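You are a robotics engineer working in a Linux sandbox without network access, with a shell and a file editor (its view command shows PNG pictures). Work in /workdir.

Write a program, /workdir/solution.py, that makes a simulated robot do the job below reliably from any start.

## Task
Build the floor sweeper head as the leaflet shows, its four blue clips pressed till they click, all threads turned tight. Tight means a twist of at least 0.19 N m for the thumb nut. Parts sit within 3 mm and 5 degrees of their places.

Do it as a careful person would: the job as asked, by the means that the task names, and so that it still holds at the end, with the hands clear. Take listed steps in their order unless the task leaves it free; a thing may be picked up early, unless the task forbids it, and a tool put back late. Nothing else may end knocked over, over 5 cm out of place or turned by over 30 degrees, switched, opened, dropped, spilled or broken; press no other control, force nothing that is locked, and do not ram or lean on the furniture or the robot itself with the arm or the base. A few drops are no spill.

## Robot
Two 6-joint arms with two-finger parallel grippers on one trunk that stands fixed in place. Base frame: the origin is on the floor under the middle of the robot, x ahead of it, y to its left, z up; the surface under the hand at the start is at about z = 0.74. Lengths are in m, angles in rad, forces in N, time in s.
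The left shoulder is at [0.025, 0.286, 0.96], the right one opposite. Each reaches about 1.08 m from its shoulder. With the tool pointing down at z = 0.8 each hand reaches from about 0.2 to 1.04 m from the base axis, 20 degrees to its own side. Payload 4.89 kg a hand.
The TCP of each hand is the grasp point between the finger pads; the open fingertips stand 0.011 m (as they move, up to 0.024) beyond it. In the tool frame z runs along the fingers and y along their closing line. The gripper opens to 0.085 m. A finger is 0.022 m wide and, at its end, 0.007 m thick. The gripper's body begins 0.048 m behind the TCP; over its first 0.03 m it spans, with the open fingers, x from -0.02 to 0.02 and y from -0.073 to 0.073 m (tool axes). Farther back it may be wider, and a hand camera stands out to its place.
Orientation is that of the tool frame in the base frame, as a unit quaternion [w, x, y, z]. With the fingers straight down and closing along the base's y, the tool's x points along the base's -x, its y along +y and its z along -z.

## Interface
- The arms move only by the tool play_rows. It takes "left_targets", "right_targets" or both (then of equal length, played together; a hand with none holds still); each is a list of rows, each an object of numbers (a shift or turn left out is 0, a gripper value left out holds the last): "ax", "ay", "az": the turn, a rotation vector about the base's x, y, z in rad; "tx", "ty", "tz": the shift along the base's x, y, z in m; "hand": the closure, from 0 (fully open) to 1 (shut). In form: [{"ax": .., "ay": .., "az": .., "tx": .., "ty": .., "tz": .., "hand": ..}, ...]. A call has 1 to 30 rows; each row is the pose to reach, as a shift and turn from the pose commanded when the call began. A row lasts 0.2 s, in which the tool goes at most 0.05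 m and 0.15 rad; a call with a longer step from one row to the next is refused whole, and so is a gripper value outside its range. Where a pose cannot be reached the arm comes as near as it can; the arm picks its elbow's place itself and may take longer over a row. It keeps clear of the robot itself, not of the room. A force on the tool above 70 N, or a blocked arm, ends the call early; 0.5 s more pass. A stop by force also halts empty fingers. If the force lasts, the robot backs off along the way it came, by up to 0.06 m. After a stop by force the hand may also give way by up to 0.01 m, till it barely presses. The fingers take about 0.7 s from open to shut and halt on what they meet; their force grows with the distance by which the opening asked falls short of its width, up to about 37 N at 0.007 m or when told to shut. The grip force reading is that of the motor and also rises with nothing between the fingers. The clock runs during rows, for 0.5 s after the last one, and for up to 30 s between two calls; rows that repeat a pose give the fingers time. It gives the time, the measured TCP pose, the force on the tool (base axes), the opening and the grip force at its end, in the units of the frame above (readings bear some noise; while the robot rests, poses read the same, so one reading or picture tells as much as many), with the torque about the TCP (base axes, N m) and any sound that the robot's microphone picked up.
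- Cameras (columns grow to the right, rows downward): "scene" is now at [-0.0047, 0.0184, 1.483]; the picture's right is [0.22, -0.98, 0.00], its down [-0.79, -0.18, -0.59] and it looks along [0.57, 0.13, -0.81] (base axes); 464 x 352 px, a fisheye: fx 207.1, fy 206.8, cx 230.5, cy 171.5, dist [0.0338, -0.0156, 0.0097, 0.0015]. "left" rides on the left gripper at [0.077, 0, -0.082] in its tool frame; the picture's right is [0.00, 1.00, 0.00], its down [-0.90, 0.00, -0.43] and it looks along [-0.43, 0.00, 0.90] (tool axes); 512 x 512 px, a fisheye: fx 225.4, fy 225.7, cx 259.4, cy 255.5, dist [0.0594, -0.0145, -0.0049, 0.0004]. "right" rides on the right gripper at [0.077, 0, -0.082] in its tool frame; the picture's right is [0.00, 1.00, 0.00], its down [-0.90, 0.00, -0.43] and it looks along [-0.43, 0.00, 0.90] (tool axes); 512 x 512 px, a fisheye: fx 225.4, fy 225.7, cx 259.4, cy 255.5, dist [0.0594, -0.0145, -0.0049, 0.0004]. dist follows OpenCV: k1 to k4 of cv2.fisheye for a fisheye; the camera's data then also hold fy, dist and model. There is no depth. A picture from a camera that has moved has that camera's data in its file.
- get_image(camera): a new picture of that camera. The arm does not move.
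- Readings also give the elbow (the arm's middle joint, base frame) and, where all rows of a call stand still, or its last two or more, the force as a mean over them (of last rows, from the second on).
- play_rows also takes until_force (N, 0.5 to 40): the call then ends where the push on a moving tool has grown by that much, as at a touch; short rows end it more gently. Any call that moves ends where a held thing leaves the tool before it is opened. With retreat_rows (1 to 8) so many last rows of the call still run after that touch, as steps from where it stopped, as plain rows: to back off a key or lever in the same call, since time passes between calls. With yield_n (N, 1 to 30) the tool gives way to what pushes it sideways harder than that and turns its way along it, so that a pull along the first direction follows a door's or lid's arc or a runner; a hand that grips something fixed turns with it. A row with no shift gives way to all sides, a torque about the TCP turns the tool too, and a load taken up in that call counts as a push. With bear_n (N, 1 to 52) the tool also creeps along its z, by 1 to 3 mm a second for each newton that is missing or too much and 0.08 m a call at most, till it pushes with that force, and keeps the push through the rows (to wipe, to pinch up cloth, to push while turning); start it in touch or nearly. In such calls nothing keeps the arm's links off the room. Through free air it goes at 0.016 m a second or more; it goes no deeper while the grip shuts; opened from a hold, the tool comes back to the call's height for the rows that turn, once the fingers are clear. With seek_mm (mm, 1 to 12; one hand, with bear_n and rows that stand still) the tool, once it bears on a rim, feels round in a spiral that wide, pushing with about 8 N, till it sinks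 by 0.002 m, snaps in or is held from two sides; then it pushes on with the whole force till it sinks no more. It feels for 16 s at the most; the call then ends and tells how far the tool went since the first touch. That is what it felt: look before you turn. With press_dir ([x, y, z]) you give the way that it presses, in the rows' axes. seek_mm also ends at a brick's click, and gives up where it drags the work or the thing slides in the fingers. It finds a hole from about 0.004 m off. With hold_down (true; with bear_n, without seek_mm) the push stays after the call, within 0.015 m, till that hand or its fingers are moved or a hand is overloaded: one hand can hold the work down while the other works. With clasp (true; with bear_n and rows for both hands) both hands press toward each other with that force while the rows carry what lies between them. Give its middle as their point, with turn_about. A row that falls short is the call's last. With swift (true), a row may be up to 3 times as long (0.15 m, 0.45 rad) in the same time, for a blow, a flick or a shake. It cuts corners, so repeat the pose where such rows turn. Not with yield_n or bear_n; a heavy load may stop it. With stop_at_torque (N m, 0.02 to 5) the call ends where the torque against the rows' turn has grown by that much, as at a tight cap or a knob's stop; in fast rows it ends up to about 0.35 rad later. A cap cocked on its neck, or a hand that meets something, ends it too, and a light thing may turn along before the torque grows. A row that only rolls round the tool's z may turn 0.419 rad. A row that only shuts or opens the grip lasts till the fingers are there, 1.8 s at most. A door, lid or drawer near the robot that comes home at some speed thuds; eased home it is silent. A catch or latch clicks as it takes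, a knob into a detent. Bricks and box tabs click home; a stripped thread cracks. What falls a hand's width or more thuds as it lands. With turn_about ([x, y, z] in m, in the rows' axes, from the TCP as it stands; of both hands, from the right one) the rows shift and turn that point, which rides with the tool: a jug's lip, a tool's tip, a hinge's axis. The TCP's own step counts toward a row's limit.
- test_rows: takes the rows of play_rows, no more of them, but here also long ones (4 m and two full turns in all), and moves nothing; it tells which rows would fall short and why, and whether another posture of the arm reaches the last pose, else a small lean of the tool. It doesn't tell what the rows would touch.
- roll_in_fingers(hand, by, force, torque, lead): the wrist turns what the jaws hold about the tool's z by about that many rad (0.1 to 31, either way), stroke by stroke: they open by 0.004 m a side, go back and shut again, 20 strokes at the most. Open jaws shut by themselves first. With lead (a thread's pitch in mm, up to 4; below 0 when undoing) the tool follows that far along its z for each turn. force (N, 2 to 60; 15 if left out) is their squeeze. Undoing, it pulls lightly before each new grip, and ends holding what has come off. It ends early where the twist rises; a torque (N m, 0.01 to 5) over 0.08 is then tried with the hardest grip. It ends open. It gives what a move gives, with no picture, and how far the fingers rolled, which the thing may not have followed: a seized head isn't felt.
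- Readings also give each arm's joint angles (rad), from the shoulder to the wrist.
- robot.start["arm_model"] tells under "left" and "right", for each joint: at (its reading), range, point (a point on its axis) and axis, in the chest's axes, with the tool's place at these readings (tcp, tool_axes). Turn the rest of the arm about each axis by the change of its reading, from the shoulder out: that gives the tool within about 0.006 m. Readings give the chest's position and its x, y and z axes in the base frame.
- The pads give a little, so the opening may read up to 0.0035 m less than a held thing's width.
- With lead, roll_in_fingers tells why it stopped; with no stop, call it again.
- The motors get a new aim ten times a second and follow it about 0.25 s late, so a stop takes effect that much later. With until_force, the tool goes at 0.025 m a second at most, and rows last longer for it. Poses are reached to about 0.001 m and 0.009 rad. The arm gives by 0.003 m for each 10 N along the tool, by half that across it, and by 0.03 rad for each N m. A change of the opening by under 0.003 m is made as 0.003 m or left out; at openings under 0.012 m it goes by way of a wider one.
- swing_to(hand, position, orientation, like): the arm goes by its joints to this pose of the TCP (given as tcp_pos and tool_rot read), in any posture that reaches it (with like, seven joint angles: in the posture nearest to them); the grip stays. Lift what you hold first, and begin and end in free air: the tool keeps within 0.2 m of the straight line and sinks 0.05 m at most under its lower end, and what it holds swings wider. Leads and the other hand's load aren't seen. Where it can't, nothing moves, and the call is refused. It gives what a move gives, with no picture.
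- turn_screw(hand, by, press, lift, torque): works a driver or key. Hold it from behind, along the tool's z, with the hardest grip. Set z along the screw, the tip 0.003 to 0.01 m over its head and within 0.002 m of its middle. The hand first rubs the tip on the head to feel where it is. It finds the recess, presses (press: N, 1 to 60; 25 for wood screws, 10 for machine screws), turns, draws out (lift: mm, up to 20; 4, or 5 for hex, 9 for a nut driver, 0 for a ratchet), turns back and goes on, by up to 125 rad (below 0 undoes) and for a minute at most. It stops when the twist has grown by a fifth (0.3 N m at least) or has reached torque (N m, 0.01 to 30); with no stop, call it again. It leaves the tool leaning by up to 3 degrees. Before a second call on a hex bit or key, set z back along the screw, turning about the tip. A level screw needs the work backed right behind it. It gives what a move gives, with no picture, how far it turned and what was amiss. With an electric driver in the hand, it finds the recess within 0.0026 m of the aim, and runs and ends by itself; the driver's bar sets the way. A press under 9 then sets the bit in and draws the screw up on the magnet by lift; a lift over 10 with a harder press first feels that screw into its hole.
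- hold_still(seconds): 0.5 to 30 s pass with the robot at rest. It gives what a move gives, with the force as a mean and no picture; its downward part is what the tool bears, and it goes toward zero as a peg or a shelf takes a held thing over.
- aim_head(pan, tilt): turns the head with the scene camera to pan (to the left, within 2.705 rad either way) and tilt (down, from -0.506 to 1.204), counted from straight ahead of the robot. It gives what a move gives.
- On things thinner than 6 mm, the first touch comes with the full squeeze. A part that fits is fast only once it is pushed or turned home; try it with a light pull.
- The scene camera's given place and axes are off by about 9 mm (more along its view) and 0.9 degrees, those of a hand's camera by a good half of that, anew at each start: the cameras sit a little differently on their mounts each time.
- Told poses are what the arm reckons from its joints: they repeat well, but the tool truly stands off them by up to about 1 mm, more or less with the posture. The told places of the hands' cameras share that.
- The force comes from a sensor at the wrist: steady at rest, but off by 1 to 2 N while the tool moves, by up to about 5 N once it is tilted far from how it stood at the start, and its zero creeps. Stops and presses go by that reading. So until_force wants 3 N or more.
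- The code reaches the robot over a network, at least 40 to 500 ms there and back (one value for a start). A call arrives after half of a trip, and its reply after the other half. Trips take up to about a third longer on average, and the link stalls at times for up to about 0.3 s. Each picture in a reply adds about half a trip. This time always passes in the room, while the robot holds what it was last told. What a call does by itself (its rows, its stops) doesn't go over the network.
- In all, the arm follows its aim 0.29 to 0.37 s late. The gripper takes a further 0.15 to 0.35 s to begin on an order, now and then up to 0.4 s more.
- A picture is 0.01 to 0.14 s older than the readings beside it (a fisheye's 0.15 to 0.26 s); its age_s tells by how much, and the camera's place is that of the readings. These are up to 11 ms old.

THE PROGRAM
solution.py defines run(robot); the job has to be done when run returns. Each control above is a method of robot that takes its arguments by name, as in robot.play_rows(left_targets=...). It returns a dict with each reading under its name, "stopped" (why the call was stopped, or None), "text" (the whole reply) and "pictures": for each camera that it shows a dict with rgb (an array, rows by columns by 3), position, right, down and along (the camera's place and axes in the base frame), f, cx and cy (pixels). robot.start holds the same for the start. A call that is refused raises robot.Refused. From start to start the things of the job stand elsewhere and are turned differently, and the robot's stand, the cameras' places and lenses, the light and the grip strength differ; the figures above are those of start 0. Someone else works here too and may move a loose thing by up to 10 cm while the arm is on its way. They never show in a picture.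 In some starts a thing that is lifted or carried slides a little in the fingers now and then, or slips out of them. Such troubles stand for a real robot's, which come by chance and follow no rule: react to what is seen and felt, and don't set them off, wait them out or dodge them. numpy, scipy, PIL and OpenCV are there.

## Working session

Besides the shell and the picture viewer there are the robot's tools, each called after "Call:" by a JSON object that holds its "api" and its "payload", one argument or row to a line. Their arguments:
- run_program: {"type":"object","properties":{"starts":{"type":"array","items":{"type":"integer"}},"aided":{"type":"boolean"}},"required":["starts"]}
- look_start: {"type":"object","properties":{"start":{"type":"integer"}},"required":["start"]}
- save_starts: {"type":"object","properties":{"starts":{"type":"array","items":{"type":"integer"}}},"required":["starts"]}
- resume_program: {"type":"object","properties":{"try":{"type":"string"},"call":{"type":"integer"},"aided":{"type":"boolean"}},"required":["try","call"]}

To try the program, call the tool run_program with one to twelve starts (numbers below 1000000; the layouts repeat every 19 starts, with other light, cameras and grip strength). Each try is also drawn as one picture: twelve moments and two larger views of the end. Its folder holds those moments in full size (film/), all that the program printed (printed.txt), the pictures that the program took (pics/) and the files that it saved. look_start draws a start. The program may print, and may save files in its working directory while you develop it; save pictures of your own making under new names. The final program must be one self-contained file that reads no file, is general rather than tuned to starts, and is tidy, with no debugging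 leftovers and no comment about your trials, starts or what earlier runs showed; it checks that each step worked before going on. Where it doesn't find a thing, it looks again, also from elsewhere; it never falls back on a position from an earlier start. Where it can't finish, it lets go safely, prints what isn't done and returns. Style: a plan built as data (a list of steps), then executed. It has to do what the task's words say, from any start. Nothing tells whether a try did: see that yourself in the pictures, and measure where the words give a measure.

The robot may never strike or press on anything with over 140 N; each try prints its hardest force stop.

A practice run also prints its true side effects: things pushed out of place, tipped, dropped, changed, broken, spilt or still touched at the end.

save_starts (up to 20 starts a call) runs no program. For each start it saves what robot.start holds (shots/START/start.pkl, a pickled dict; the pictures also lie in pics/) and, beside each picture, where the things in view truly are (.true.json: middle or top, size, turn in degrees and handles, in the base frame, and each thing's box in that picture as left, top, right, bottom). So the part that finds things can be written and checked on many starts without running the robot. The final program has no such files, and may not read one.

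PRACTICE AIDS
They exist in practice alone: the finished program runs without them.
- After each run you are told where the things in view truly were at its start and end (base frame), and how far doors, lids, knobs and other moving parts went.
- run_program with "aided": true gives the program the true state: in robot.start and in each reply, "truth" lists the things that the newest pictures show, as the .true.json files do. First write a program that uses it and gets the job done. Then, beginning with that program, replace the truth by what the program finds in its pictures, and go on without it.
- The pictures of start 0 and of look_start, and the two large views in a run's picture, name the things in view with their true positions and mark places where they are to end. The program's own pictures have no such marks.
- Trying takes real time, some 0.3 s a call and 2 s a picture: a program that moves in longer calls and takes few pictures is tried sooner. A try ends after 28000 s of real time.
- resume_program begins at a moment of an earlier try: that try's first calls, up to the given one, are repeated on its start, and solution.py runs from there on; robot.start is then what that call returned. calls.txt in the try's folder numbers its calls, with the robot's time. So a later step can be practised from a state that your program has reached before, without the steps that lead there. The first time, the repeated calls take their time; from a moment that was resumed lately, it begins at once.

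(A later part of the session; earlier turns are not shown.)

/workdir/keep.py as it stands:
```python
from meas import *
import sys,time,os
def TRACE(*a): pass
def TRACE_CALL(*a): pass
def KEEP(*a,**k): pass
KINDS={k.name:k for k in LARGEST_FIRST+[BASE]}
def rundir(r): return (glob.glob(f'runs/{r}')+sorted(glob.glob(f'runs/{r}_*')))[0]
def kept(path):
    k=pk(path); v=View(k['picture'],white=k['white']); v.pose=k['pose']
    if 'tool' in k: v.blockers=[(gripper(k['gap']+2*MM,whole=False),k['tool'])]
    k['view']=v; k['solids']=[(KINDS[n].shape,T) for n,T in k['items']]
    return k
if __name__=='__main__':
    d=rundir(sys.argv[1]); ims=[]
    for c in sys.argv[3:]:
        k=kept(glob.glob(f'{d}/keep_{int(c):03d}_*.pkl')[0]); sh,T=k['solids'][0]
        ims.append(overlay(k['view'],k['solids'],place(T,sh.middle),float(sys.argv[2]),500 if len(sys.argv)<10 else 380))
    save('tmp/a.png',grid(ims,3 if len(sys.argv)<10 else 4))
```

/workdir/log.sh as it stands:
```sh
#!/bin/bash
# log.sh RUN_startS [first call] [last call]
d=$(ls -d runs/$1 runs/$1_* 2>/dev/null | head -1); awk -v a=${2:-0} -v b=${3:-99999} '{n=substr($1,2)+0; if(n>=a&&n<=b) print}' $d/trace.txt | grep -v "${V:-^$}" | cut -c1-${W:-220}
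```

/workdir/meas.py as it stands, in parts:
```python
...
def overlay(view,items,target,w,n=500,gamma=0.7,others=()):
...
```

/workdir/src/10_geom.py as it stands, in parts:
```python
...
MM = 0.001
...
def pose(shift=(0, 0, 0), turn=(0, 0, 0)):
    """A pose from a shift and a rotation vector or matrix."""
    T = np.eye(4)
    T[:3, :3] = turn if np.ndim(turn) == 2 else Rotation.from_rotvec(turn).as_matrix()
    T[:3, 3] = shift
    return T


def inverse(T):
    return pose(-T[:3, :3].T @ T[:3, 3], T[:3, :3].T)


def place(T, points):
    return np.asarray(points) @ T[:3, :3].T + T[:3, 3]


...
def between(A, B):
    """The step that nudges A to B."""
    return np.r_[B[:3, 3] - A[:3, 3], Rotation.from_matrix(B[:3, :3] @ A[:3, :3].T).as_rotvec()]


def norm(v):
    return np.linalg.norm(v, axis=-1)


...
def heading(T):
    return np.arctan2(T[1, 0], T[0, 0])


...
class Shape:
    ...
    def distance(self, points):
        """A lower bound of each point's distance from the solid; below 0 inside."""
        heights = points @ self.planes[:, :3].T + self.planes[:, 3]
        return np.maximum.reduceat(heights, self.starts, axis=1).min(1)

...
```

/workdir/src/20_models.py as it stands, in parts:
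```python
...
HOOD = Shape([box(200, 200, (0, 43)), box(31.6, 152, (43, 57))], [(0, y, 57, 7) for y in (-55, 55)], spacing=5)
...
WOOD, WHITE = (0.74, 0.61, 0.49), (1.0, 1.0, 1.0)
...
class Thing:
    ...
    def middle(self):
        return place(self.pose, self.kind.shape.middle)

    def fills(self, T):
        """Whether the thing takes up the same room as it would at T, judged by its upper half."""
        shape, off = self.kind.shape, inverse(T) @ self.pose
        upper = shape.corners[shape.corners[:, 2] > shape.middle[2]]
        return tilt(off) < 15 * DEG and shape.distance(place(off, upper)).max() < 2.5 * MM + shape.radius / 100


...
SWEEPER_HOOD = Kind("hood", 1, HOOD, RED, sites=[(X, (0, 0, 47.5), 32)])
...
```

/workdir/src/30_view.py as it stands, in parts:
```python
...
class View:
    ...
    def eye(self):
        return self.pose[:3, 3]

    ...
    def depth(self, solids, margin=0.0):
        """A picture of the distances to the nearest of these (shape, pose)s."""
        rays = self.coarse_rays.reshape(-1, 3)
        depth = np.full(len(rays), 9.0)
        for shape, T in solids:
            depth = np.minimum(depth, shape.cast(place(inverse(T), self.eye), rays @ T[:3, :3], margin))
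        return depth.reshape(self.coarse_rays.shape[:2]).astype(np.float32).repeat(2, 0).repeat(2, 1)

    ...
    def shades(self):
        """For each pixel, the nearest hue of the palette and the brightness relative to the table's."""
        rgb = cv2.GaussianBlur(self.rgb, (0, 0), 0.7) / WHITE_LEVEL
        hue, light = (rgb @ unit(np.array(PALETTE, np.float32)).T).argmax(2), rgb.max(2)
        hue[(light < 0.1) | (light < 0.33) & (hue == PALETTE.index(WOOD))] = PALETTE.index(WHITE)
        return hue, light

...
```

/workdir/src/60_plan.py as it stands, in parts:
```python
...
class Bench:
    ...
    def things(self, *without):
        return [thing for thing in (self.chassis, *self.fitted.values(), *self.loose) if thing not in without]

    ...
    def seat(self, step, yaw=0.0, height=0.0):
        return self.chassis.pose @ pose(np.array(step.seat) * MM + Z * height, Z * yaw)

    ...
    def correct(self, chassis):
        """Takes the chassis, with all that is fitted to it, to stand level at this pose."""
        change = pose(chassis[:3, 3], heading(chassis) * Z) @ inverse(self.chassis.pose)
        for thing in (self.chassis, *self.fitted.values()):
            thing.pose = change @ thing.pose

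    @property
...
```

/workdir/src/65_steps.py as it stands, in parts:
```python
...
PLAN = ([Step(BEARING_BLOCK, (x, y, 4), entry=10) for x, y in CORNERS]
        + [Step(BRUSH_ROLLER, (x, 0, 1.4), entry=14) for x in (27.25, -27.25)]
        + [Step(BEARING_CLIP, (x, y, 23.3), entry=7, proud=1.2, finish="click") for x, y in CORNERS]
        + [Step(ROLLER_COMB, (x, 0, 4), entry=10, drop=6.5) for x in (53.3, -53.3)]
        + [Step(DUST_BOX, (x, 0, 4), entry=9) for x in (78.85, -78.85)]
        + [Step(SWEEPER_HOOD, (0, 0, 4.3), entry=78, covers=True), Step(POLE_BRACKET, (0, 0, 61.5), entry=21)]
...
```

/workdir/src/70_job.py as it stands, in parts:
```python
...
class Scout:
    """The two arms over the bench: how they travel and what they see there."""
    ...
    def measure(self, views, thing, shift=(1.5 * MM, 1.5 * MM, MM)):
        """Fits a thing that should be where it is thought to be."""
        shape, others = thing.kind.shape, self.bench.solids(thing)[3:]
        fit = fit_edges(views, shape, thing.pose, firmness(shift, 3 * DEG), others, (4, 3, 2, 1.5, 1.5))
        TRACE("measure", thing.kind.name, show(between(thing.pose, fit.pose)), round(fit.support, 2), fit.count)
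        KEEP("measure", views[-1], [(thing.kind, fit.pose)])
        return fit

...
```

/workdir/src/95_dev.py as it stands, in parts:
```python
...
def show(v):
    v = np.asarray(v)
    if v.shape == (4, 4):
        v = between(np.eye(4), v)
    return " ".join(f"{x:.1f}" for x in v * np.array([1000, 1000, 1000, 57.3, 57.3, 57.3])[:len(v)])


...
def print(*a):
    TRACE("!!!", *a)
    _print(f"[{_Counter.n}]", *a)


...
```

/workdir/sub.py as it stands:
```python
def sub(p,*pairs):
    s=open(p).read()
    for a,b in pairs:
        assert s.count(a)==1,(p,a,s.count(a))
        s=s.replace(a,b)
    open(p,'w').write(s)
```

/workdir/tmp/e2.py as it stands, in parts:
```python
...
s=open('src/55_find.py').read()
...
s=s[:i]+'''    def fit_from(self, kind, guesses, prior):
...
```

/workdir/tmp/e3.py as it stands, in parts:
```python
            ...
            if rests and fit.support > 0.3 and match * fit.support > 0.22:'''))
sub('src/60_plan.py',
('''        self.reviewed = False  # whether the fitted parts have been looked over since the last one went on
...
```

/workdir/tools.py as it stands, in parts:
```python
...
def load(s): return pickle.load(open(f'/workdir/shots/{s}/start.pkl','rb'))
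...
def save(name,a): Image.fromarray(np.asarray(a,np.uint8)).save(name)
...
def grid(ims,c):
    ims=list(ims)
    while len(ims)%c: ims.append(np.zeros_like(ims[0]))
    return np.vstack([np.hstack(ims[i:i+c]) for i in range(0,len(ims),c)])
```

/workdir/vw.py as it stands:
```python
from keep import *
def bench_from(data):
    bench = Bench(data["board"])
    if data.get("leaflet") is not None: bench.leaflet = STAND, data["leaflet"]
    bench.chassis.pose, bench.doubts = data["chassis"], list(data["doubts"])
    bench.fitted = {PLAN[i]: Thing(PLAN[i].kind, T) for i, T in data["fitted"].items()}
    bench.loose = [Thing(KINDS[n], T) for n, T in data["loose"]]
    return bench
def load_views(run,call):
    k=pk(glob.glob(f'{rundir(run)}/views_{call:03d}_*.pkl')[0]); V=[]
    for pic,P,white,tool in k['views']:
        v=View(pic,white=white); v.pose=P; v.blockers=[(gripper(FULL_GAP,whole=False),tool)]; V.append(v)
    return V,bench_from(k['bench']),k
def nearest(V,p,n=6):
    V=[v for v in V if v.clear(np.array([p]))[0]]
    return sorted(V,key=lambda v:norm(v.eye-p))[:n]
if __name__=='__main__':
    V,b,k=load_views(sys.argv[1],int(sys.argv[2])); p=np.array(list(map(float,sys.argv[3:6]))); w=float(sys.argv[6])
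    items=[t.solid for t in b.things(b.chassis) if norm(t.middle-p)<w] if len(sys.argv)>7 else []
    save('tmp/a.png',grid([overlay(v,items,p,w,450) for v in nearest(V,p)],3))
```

View /workdir/tmp/a.png

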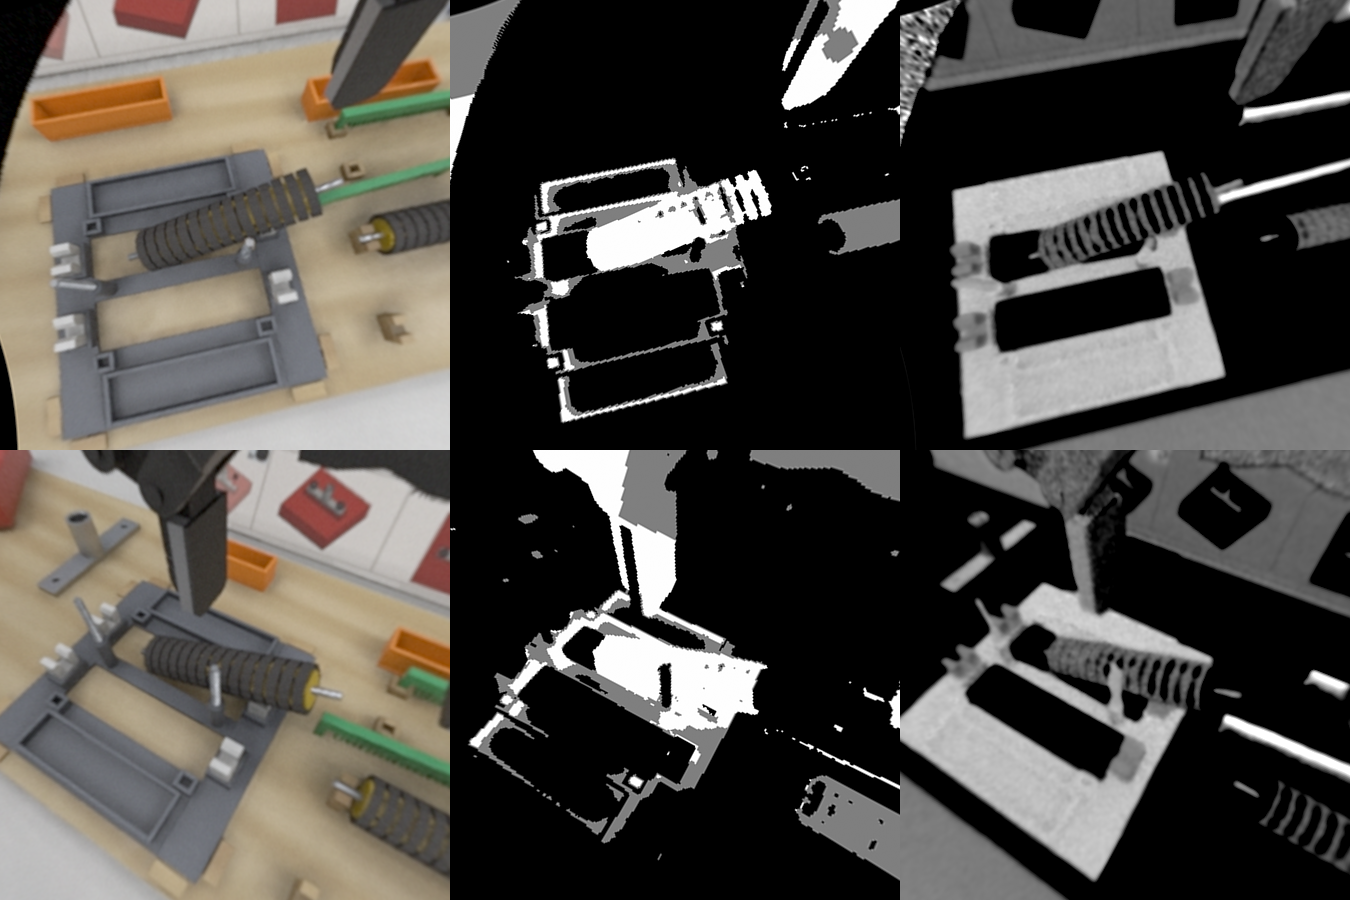

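```bash
cd /workdir && cat > tmp/v5.py <<'EOF'
import sys; sys.path.insert(0,'/workdir')
from vw import *
for d in sorted(glob.glob('runs/01[234]_start*')):
    fs=sorted(glob.glob(d+'/views_*_inspect.pkl'))
    if not fs: continue
    acc=collections.defaultdict(list)
    for f in fs[::3]:
        V,b,k=load_views(d.split('/')[1],int(f.split('views_')[1].split('_')[0]))
        v=V[1]; g=cv2.GaussianBlur(v.rgb,(0,0),1.0); r=np.log((g[...,2]+2)/(g[...,0]+2)); light=v.shades[1]
        for t in b.things():
            if t.kind.colour!=WHITE or norm(t.middle-v.eye)>0.3: continue
            own=v.depth([t.solid],-1.5*MM); seen=(own<np.minimum(1,v.depth([o.solid for o in b.things(t)],2*MM)))&(v.open_area>0)
            acc[t.kind.name].append(np.c_[r[seen],light[seen]])
    print(d[5:],' | '.join(f"{n[-7:]} "+' '.join(f'{x:.2f}' for x in np.percentile(np.vstack(a)[:,0],[10,50,90]))+f" L{np.median(np.vstack(a)[:,1]):.2f}" for n,a in sorted(acc.items()) if len(np.vstack(a))))
EOF
./py tmp/v5.py
```

```text
012_start23 g block -0.13 -0.02 0.00 L0.68 |  roller -0.20 -0.03 0.00 L0.20 | chassis 0.08 0.12 0.14 L0.42 | bracket -0.27 0.05 0.08 L0.84 | umb nut -0.10 0.07 0.10 L0.29
012_start27 g block -0.17 -0.03 0.00 L0.69 |  roller -0.28 -0.04 -0.00 L0.22 | chassis 0.08 0.11 0.14 L0.42 | bracket -0.32 -0.01 0.08 L0.55 | umb nut -0.34 0.05 0.09 L0.26
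012_start28 g block -0.16 -0.02 0.01 L0.65 |  roller -0.24 -0.03 0.05 L0.19 | chassis 0.08 0.13 0.15 L0.41 | bracket -0.02 0.08 0.15 L0.61 | umb nut -0.14 0.07 0.11 L0.27
012_start32 g block -0.17 -0.04 0.00 L0.71 | chassis 0.06 0.12 0.13 L0.39 | bracket -0.41 0.03 0.08 L0.65
013_start38 g block -0.13 -0.01 0.00 L0.64 |  roller -0.31 -0.03 0.02 L0.21 | chassis 0.08 0.12 0.14 L0.39 | bracket -0.12 0.06 0.11 L0.63 | umb nut -0.14 0.07 0.10 L0.25
013_start40 g block -0.40 -0.05 -0.00 L0.77 |  roller -0.35 -0.07 -0.02 L0.24 | chassis 0.06 0.11 0.13 L0.43 | bracket -0.14 0.07 0.09 L0.66 | umb nut -0.22 0.05 0.07 L0.26
013_start41 g block -0.12 -0.03 0.00 L0.64 | chassis 0.08 0.11 0.13 L0.43 | bracket -0.26 0.06 0.07 L0.58 | umb nut -0.10 0.05 0.08 L0.30
013_start42 g block -0.12 -0.03 -0.00 L0.70 |  roller -0.25 -0.04 -0.00 L0.23 | chassis 0.07 0.12 0.14 L0.41 | bracket -0.27 0.05 0.08 L0.66 | umb nut -0.13 0.07 0.10 L0.27
013_start43 g block -0.15 -0.04 -0.00 L0.72 |  roller -0.22 -0.05 -0.01 L0.23 | chassis 0.07 0.10 0.12 L0.39 | bracket -0.32 0.02 0.06 L0.52 | umb nut -0.24 0.05 0.09 L0.24
013_start44 g block -0.12 -0.03 0.00 L0.63 |  roller -0.23 -0.03 -0.01 L0.26 | chassis 0.10 0.14 0.16 L0.45 | bracket -0.07 0.08 0.09 L0.70 | umb nut -0.15 0.07 0.09 L0.32
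013_start45 g block -0.16 -0.04 0.00 L0.72 |  roller -0.17 -0.04 -0.02 L0.20 | chassis 0.05 0.10 0.12 L0.41 | bracket -0.26 -0.01 0.07 L0.55 | umb nut -0.01 0.05 0.06 L0.31
013_start48 g block -0.22 -0.03 -0.00 L0.62 |  roller -0.27 -0.06 -0.00 L0.20 | chassis 0.04 0.12 0.14 L0.39 | bracket -0.18 0.05 0.08 L0.86 | umb nut -0.24 0.03 0.06 L0.25
014_start38 g block -0.11 -0.01 0.01 L0.67 |  roller -0.07 -0.01 0.02 L0.21 | chassis 0.09 0.12 0.14 L0.41 | bracket -0.05 0.06 0.11 L0.77 | umb nut -0.12 0.07 0.10 L0.24
014_start41 g block -0.12 -0.03 0.00 L0.65 | chassis 0.08 0.11 0.13 L0.44 | bracket -0.25 0.06 0.07 L0.58 | umb nut -0.15 0.05 0.08 L0.26
014_start44 g block -0.14 -0.04 -0.00 L0.73 |  roller -0.22 -0.02 -0.00 L0.24 | chassis 0.09 0.12 0.14 L0.44 | umb nut -0.12 0.07 0.10 L0.27
014_start48 g block -0.18 -0.02 0.00 L0.60 |  roller -0.27 -0.05 -0.01 L0.19 | chassis 0.08 0.12 0.15 L0.38 | bracket -0.26 0.05 0.08 L0.70 | umb nut -0.20 0.03 0.05 L0.28
014_start50 g block -0.34 -0.05 -0.00 L0.69 |  roller -0.22 -0.04 -0.01 L0.25 | chassis 0.09 0.13 0.16 L0.38 | bracket -0.25 0.03 0.09 L0.56 | umb nut -0.24 0.05 0.10 L0.21
014_start51 g block -0.16 -0.03 -0.00 L0.77 | chassis 0.07 0.12 0.14 L0.45
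014_start52 g block -0.12 -0.02 0.00 L0.70 |  roller -0.30 -0.02 0.06 L0.20 | chassis 0.09 0.14 0.16 L0.37 | bracket -0.30 0.04 0.08 L0.60 | umb nut 0.03 0.12 0.17 L0.22
014_start53 g block -0.12 -0.02 -0.00 L0.69 |  roller -0.26 -0.06 -0.03 L0.21 | chassis 0.08 0.11 0.13 L0.44 | bracket -0.22 0.05 0.08 L0.66 | umb nut -0.21 0.04 0.06 L0.26
```

```bash
cd /workdir && W=200 ./log.sh 014_start53 560 626 | tail -60; grep "^\[62[0-5]\]" runs/014_start53/truth.txt | tail -1 | tr ';' '\n'
```

```text
[561] DROP thumb nut at 87.3 -194.3 122.9 0.1 0.1 11.7
[562]    reply: None {'heard': 'thud'}
[562] !!! thumb nut at x 0, y -55 mm on the chassis: dropped on purpose.
[568] look for thumb nut at 718.8 -50.1 750.0 found ('734.1 -87.4 757.0', 180, (1.13, 0.66, [(119, 0.66, -2), (82, 0.6, 2)]))
[568] measure hood -1.0 0.5 -0.7 -0.4 -0.1 0.1 0.59 366
[568]    colour 0.74 seen 0.71
[568] measure pole bracket -0.9 0.6 0.1 0.6 -0.2 -0.0 0.78 184
[568]    colour 0.81 seen 0.65
[568] == step 17 thumb nut move 4, t 1201.7, cpu 315
[572] inspect thumb nut moved -0.1 0.5 0.6 tilt 180 (1.16, 0.63, [(110, 0.63, -2), (86, 0.62, 2)])
[572] == step 17 thumb nut move 5, t 1214.7, cpu 318
[577] inspect thumb nut moved 0.5 0.4 -0.3 tilt 180 (1.16, 0.53, [(84, 0.53, -2), (66, 0.52, 2)])
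[577] == step 17 thumb nut move 6, t 1229.8, cpu 320
[582] inspect thumb nut moved -0.2 -0.5 -0.0 tilt 180 (1.18, 0.65, [(114, 0.65, -2), (88, 0.63, 2)])
[582] == step 17 thumb nut move 7, t 1244.1, cpu 322
[582] move right thumb nut cost 15.3 grasp 0.0256 2.4 40 at 734.3 -87.0 764.6 109.1 -143.2 0.0 aside 
[586]    reply: stopped in row 13 (right hand): the held thing left the tool; the commanded pose is now the measured one {'heard': 'thud'}
[586] !!! thumb nut at x 0, y -55 mm on the chassis: the right hand fell short of its aim (stopped in row 13 (right hand): the held thing left the tool; the commanded pose is now the measured one).
[591] look for thumb nut at 734.3 -87.0 750.0 found ('645.5 -31.2 758.0', 0, (0.62, 0.8, [(121, 0.8, 2), (52, 0.41, -2)]))
[591] measure hood -1.1 -0.7 -1.2 -1.2 -0.1 -0.0 0.56 303
[591]    colour 0.78 seen 0.63
[591] measure pole bracket -1.5 0.3 -0.0 0.0 0.4 0.3 0.63 83
[591]    colour 0.78 seen 0.28
[625] measure hood 0.5 0.3 -2.0 -0.9 0.0 -0.1 0.48 399
[625]       TRUTH off -0.7 -1.0 2.1 tilt 0 mine 0
[625]    colour 0.87 seen 0.78
[625] !!! The hood at x 0, y 0 mm on the chassis seems to have left its seat.
[625] measure pole bracket -0.1 1.1 0.1 1.1 -0.2 0.3 0.56 397
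[625]    colour 0.76 seen 0.88
[625] leaflet 243.2 17.5 -8.4 0.0 -0.0 2.9 0.48
[625] found [('nut', '645.7 -31.1 757.7', 0)]
[625] == step 14 hood move 5, t 1321.1, cpu 355
[625] !!! hood at x 0, y 0 mm on the chassis: no hood is to be had.
[625] brush roller [0.657, 0.143, 0.769] -90.0 11
 roller comb [0.683, 0.144, 0.769] -90.0 0
 dust box [0.709, 0.144, 0.768] 90.0 0
 brush roller [0.604, 0.143, 0.769] -90.0 34
 roller comb [0.577, 0.145, 0.769] -90.0 0
 dust box [0.552, 0.144, 0.768] -90.0 0
 sweeper hood [0.63, 0.144, 0.783] -90.0 0
 pole bracket [0.63, 0.145, 0.835] -90.0 0
 thumb nut [0.63, 0.199, 0.833] -156.0 0
 thumb nut [0.646, -0.03, 0.757] 156.0 0
 sweeper frame [0.63, 0.144, 0.791] -90.0 0
 sweeper kit board [0.681, 0.144, 0.757] -90.0 0
 sweeper leaflet [0.967, 0.167, 0.873] -87.0 0
```

```bash
cd /workdir && cat > tmp/v6.py <<'EOF'
import sys; sys.path.insert(0,'/workdir')
from vw import *
V,b,k=load_views('014_start53',625); near=V[8:10]
print([s.kind.name for s in b.fitted])
th=Thing(SWEEPER_HOOD,b.seat(PLAN[14]))
sc=Scout.__new__(Scout); sc.bench=b
fit=sc.measure(near,th); print(show(inverse(th.pose)@fit.pose),fit.support, Thing(th.kind,fit.pose).fills(th.pose))
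off=inverse(th.pose)@fit.pose; sh=HOOD; upper = sh.corners[sh.corners[:, 2] > sh.middle[2]]
print(sh.distance(place(off,upper))/MM)
save('tmp/a.png',grid([overlay(v,[(HOOD,fit.pose)],th.middle,0.35,600) for v in near],2))
EOF
./py tmp/v6.py
```

```text
['bearing block', 'bearing block', 'bearing block', 'bearing block', 'brush roller', 'brush roller', 'bearing clip', 'bearing clip', 'bearing clip', 'bearing clip', 'roller comb', 'roller comb', 'dust box', 'dust box', 'pole bracket', 'thumb nut']Traceback (most recent call last):
  File "/workdir/tmp/v6.py", line 7, in <module>
    fit=sc.measure(near,th); print(show(inverse(th.pose)@fit.pose),fit.support, Thing(th.kind,fit.pose).fills(th.pose))
  File "/workdir/src/70_job.py", line 118, in measure
    TRACE("measure", thing.kind.name, show(between(thing.pose, fit.pose)), round(fit.support, 2), fit.count)
                                      ~~~~^^^^^^^^^^^^^^^^^^^^^^^^^^^^^^^
  File "/workdir/meas.py", line 51, in show
    def show(T): return np.round(between(np.eye(4),T)*[1000,1000,1000,57.3,57.3,57.3],2)
                                 ~~~~~~~^^^^^^^^^^^^^
  File "/workdir/src/10_geom.py", line 47, in between
    return np.r_[B[:3, 3] - A[:3, 3], Rotation.from_matrix(B[:3, :3] @ A[:3, :3].T).as_rotvec()]
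                 ~^^^^^^^
IndexError: too many indices for array: array is 1-dimensional, but 2 were indexed
```

```bash
cd /workdir && python3 - <<'EOF'
from sub import sub
sub('meas.py',("def show(T): return np.round(between(np.eye(4),T)*[1000,1000,1000,57.3,57.3,57.3],2)",
"def show(T):\n    v=between(np.eye(4),T) if np.shape(T)==(4,4) else np.asarray(T)\n    return np.round(v*np.array([1000,1000,1000,57.3,57.3,57.3])[:len(v)],2)"))
EOF
./py tmp/v6.py
```

```text
['bearing block', 'bearing block', 'bearing block', 'bearing block', 'brush roller', 'brush roller', 'bearing clip', 'bearing clip', 'bearing clip', 'bearing clip', 'roller comb', 'roller comb', 'dust box', 'dust box', 'pole bracket', 'thumb nut']
[ 0.46  0.33 -1.97 -0.88  0.02 -0.12] 0.47614647080096584 False
[ 1.62150123  4.02024928  2.01370324  3.62804727 -0.13762113  0.88981767 -2.52399942  3.39791272 -0.14627937  0.95178558 -2.53265766  3.33594481]
```

```bash
cd /workdir && cat > tmp/v7.py <<'EOF'
import glob,pickle,numpy as np
for d in sorted(glob.glob('runs/01[34]_start*')):
    f=sorted(glob.glob(d+'/state_*.pkl'),key=lambda s:int(s.split('_')[-1][:-4]))[-1]
    R=pickle.load(open(f,'rb'))['bench']['chassis'][:3,:3]
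    print(f,np.abs(R.T@R-np.eye(3)).max())
EOF
python3 tmp/v7.py
```

```text
runs/013_start38/state_594.pkl 3.7668662633549843e-07
runs/013_start40/state_400.pkl 1.0523353954905446e-07
runs/013_start41/state_448.pkl 1.5043683709858868e-07
runs/013_start42/state_437.pkl 2.0346180829022842e-07
runs/013_start43/state_402.pkl 1.201394700389713e-07
runs/013_start44/state_382.pkl 4.3405501415350045e-11
runs/013_start45/state_387.pkl 3.7815435227628313e-08
runs/013_start48/state_400.pkl 1.042524850891624e-07
runs/014_start38/state_650.pkl 0.007439811007795116
runs/014_start41/state_688.pkl 0.0022647319717652437
runs/014_start44/state_719.pkl 0.0029237974619154006
runs/014_start48/state_648.pkl 2.2535647625776534e-07
runs/014_start50/state_309.pkl 5.688782778179302e-13
runs/014_start51/state_264.pkl 7.593925488436071e-13
runs/014_start52/state_741.pkl 0.001107565429473989
runs/014_start53/state_931.pkl 0.02833225683707541
```

```bash
cd /workdir && python3 - <<'EOF'
from sub import sub
sub('src/60_plan.py',
('''        change = pose(chassis[:3, 3], heading(chassis) * Z) @ inverse(self.chassis.pose)
        for thing in (self.chassis, *self.fitted.values()):
            thing.pose = change @ thing.pose
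''','''        self.chassis.pose = pose(chassis[:3, 3], heading(chassis) * Z)
        for step, thing in self.fitted.items():
            thing.pose = self.seat(step)
'''))
EOF
cat > tmp/v1.py <<'EOF'
import sys; sys.path.insert(0,'/workdir')
from vw import *
ims=[]
for run,call,name in (('014_start50',161,'brush roller'),('014_start51',149,'brush roller'),('014_start48',538,'roller comb')):
    V,b,k=load_views(run,call); ts=[t for t in k['truth'] if t['name']==name and t['call']>=call-1]
    print(run,[(t['centre'],t['yaw'],t['tilt']) for t in ts])
    t=max(ts,key=lambda t:min([norm(th.middle-t['centre']) for th in b.things() if th.kind.name==name]+[1]))
    ims+=[overlay(v,[],np.array(t['centre']),0.26,450) for v in V]
save('tmp/a.png',grid([ims[i] for i in (0,2,4,1,3,5)],3))
EOF
./py tmp/v1.py
```

```text
014_start50 [([0.627, -0.091, 0.77], -90.0, 9), ([0.589, -0.074, 0.767], -93.0, 93)]
014_start51 [([0.576, -0.141, 0.77], -90.0, 11), ([0.535, -0.107, 0.768], -90.0, 33)]
014_start48 [([0.786, -0.141, 0.765], -90.0, 0), ([0.756, 0.086, 0.764], 89.0, 68)]
```

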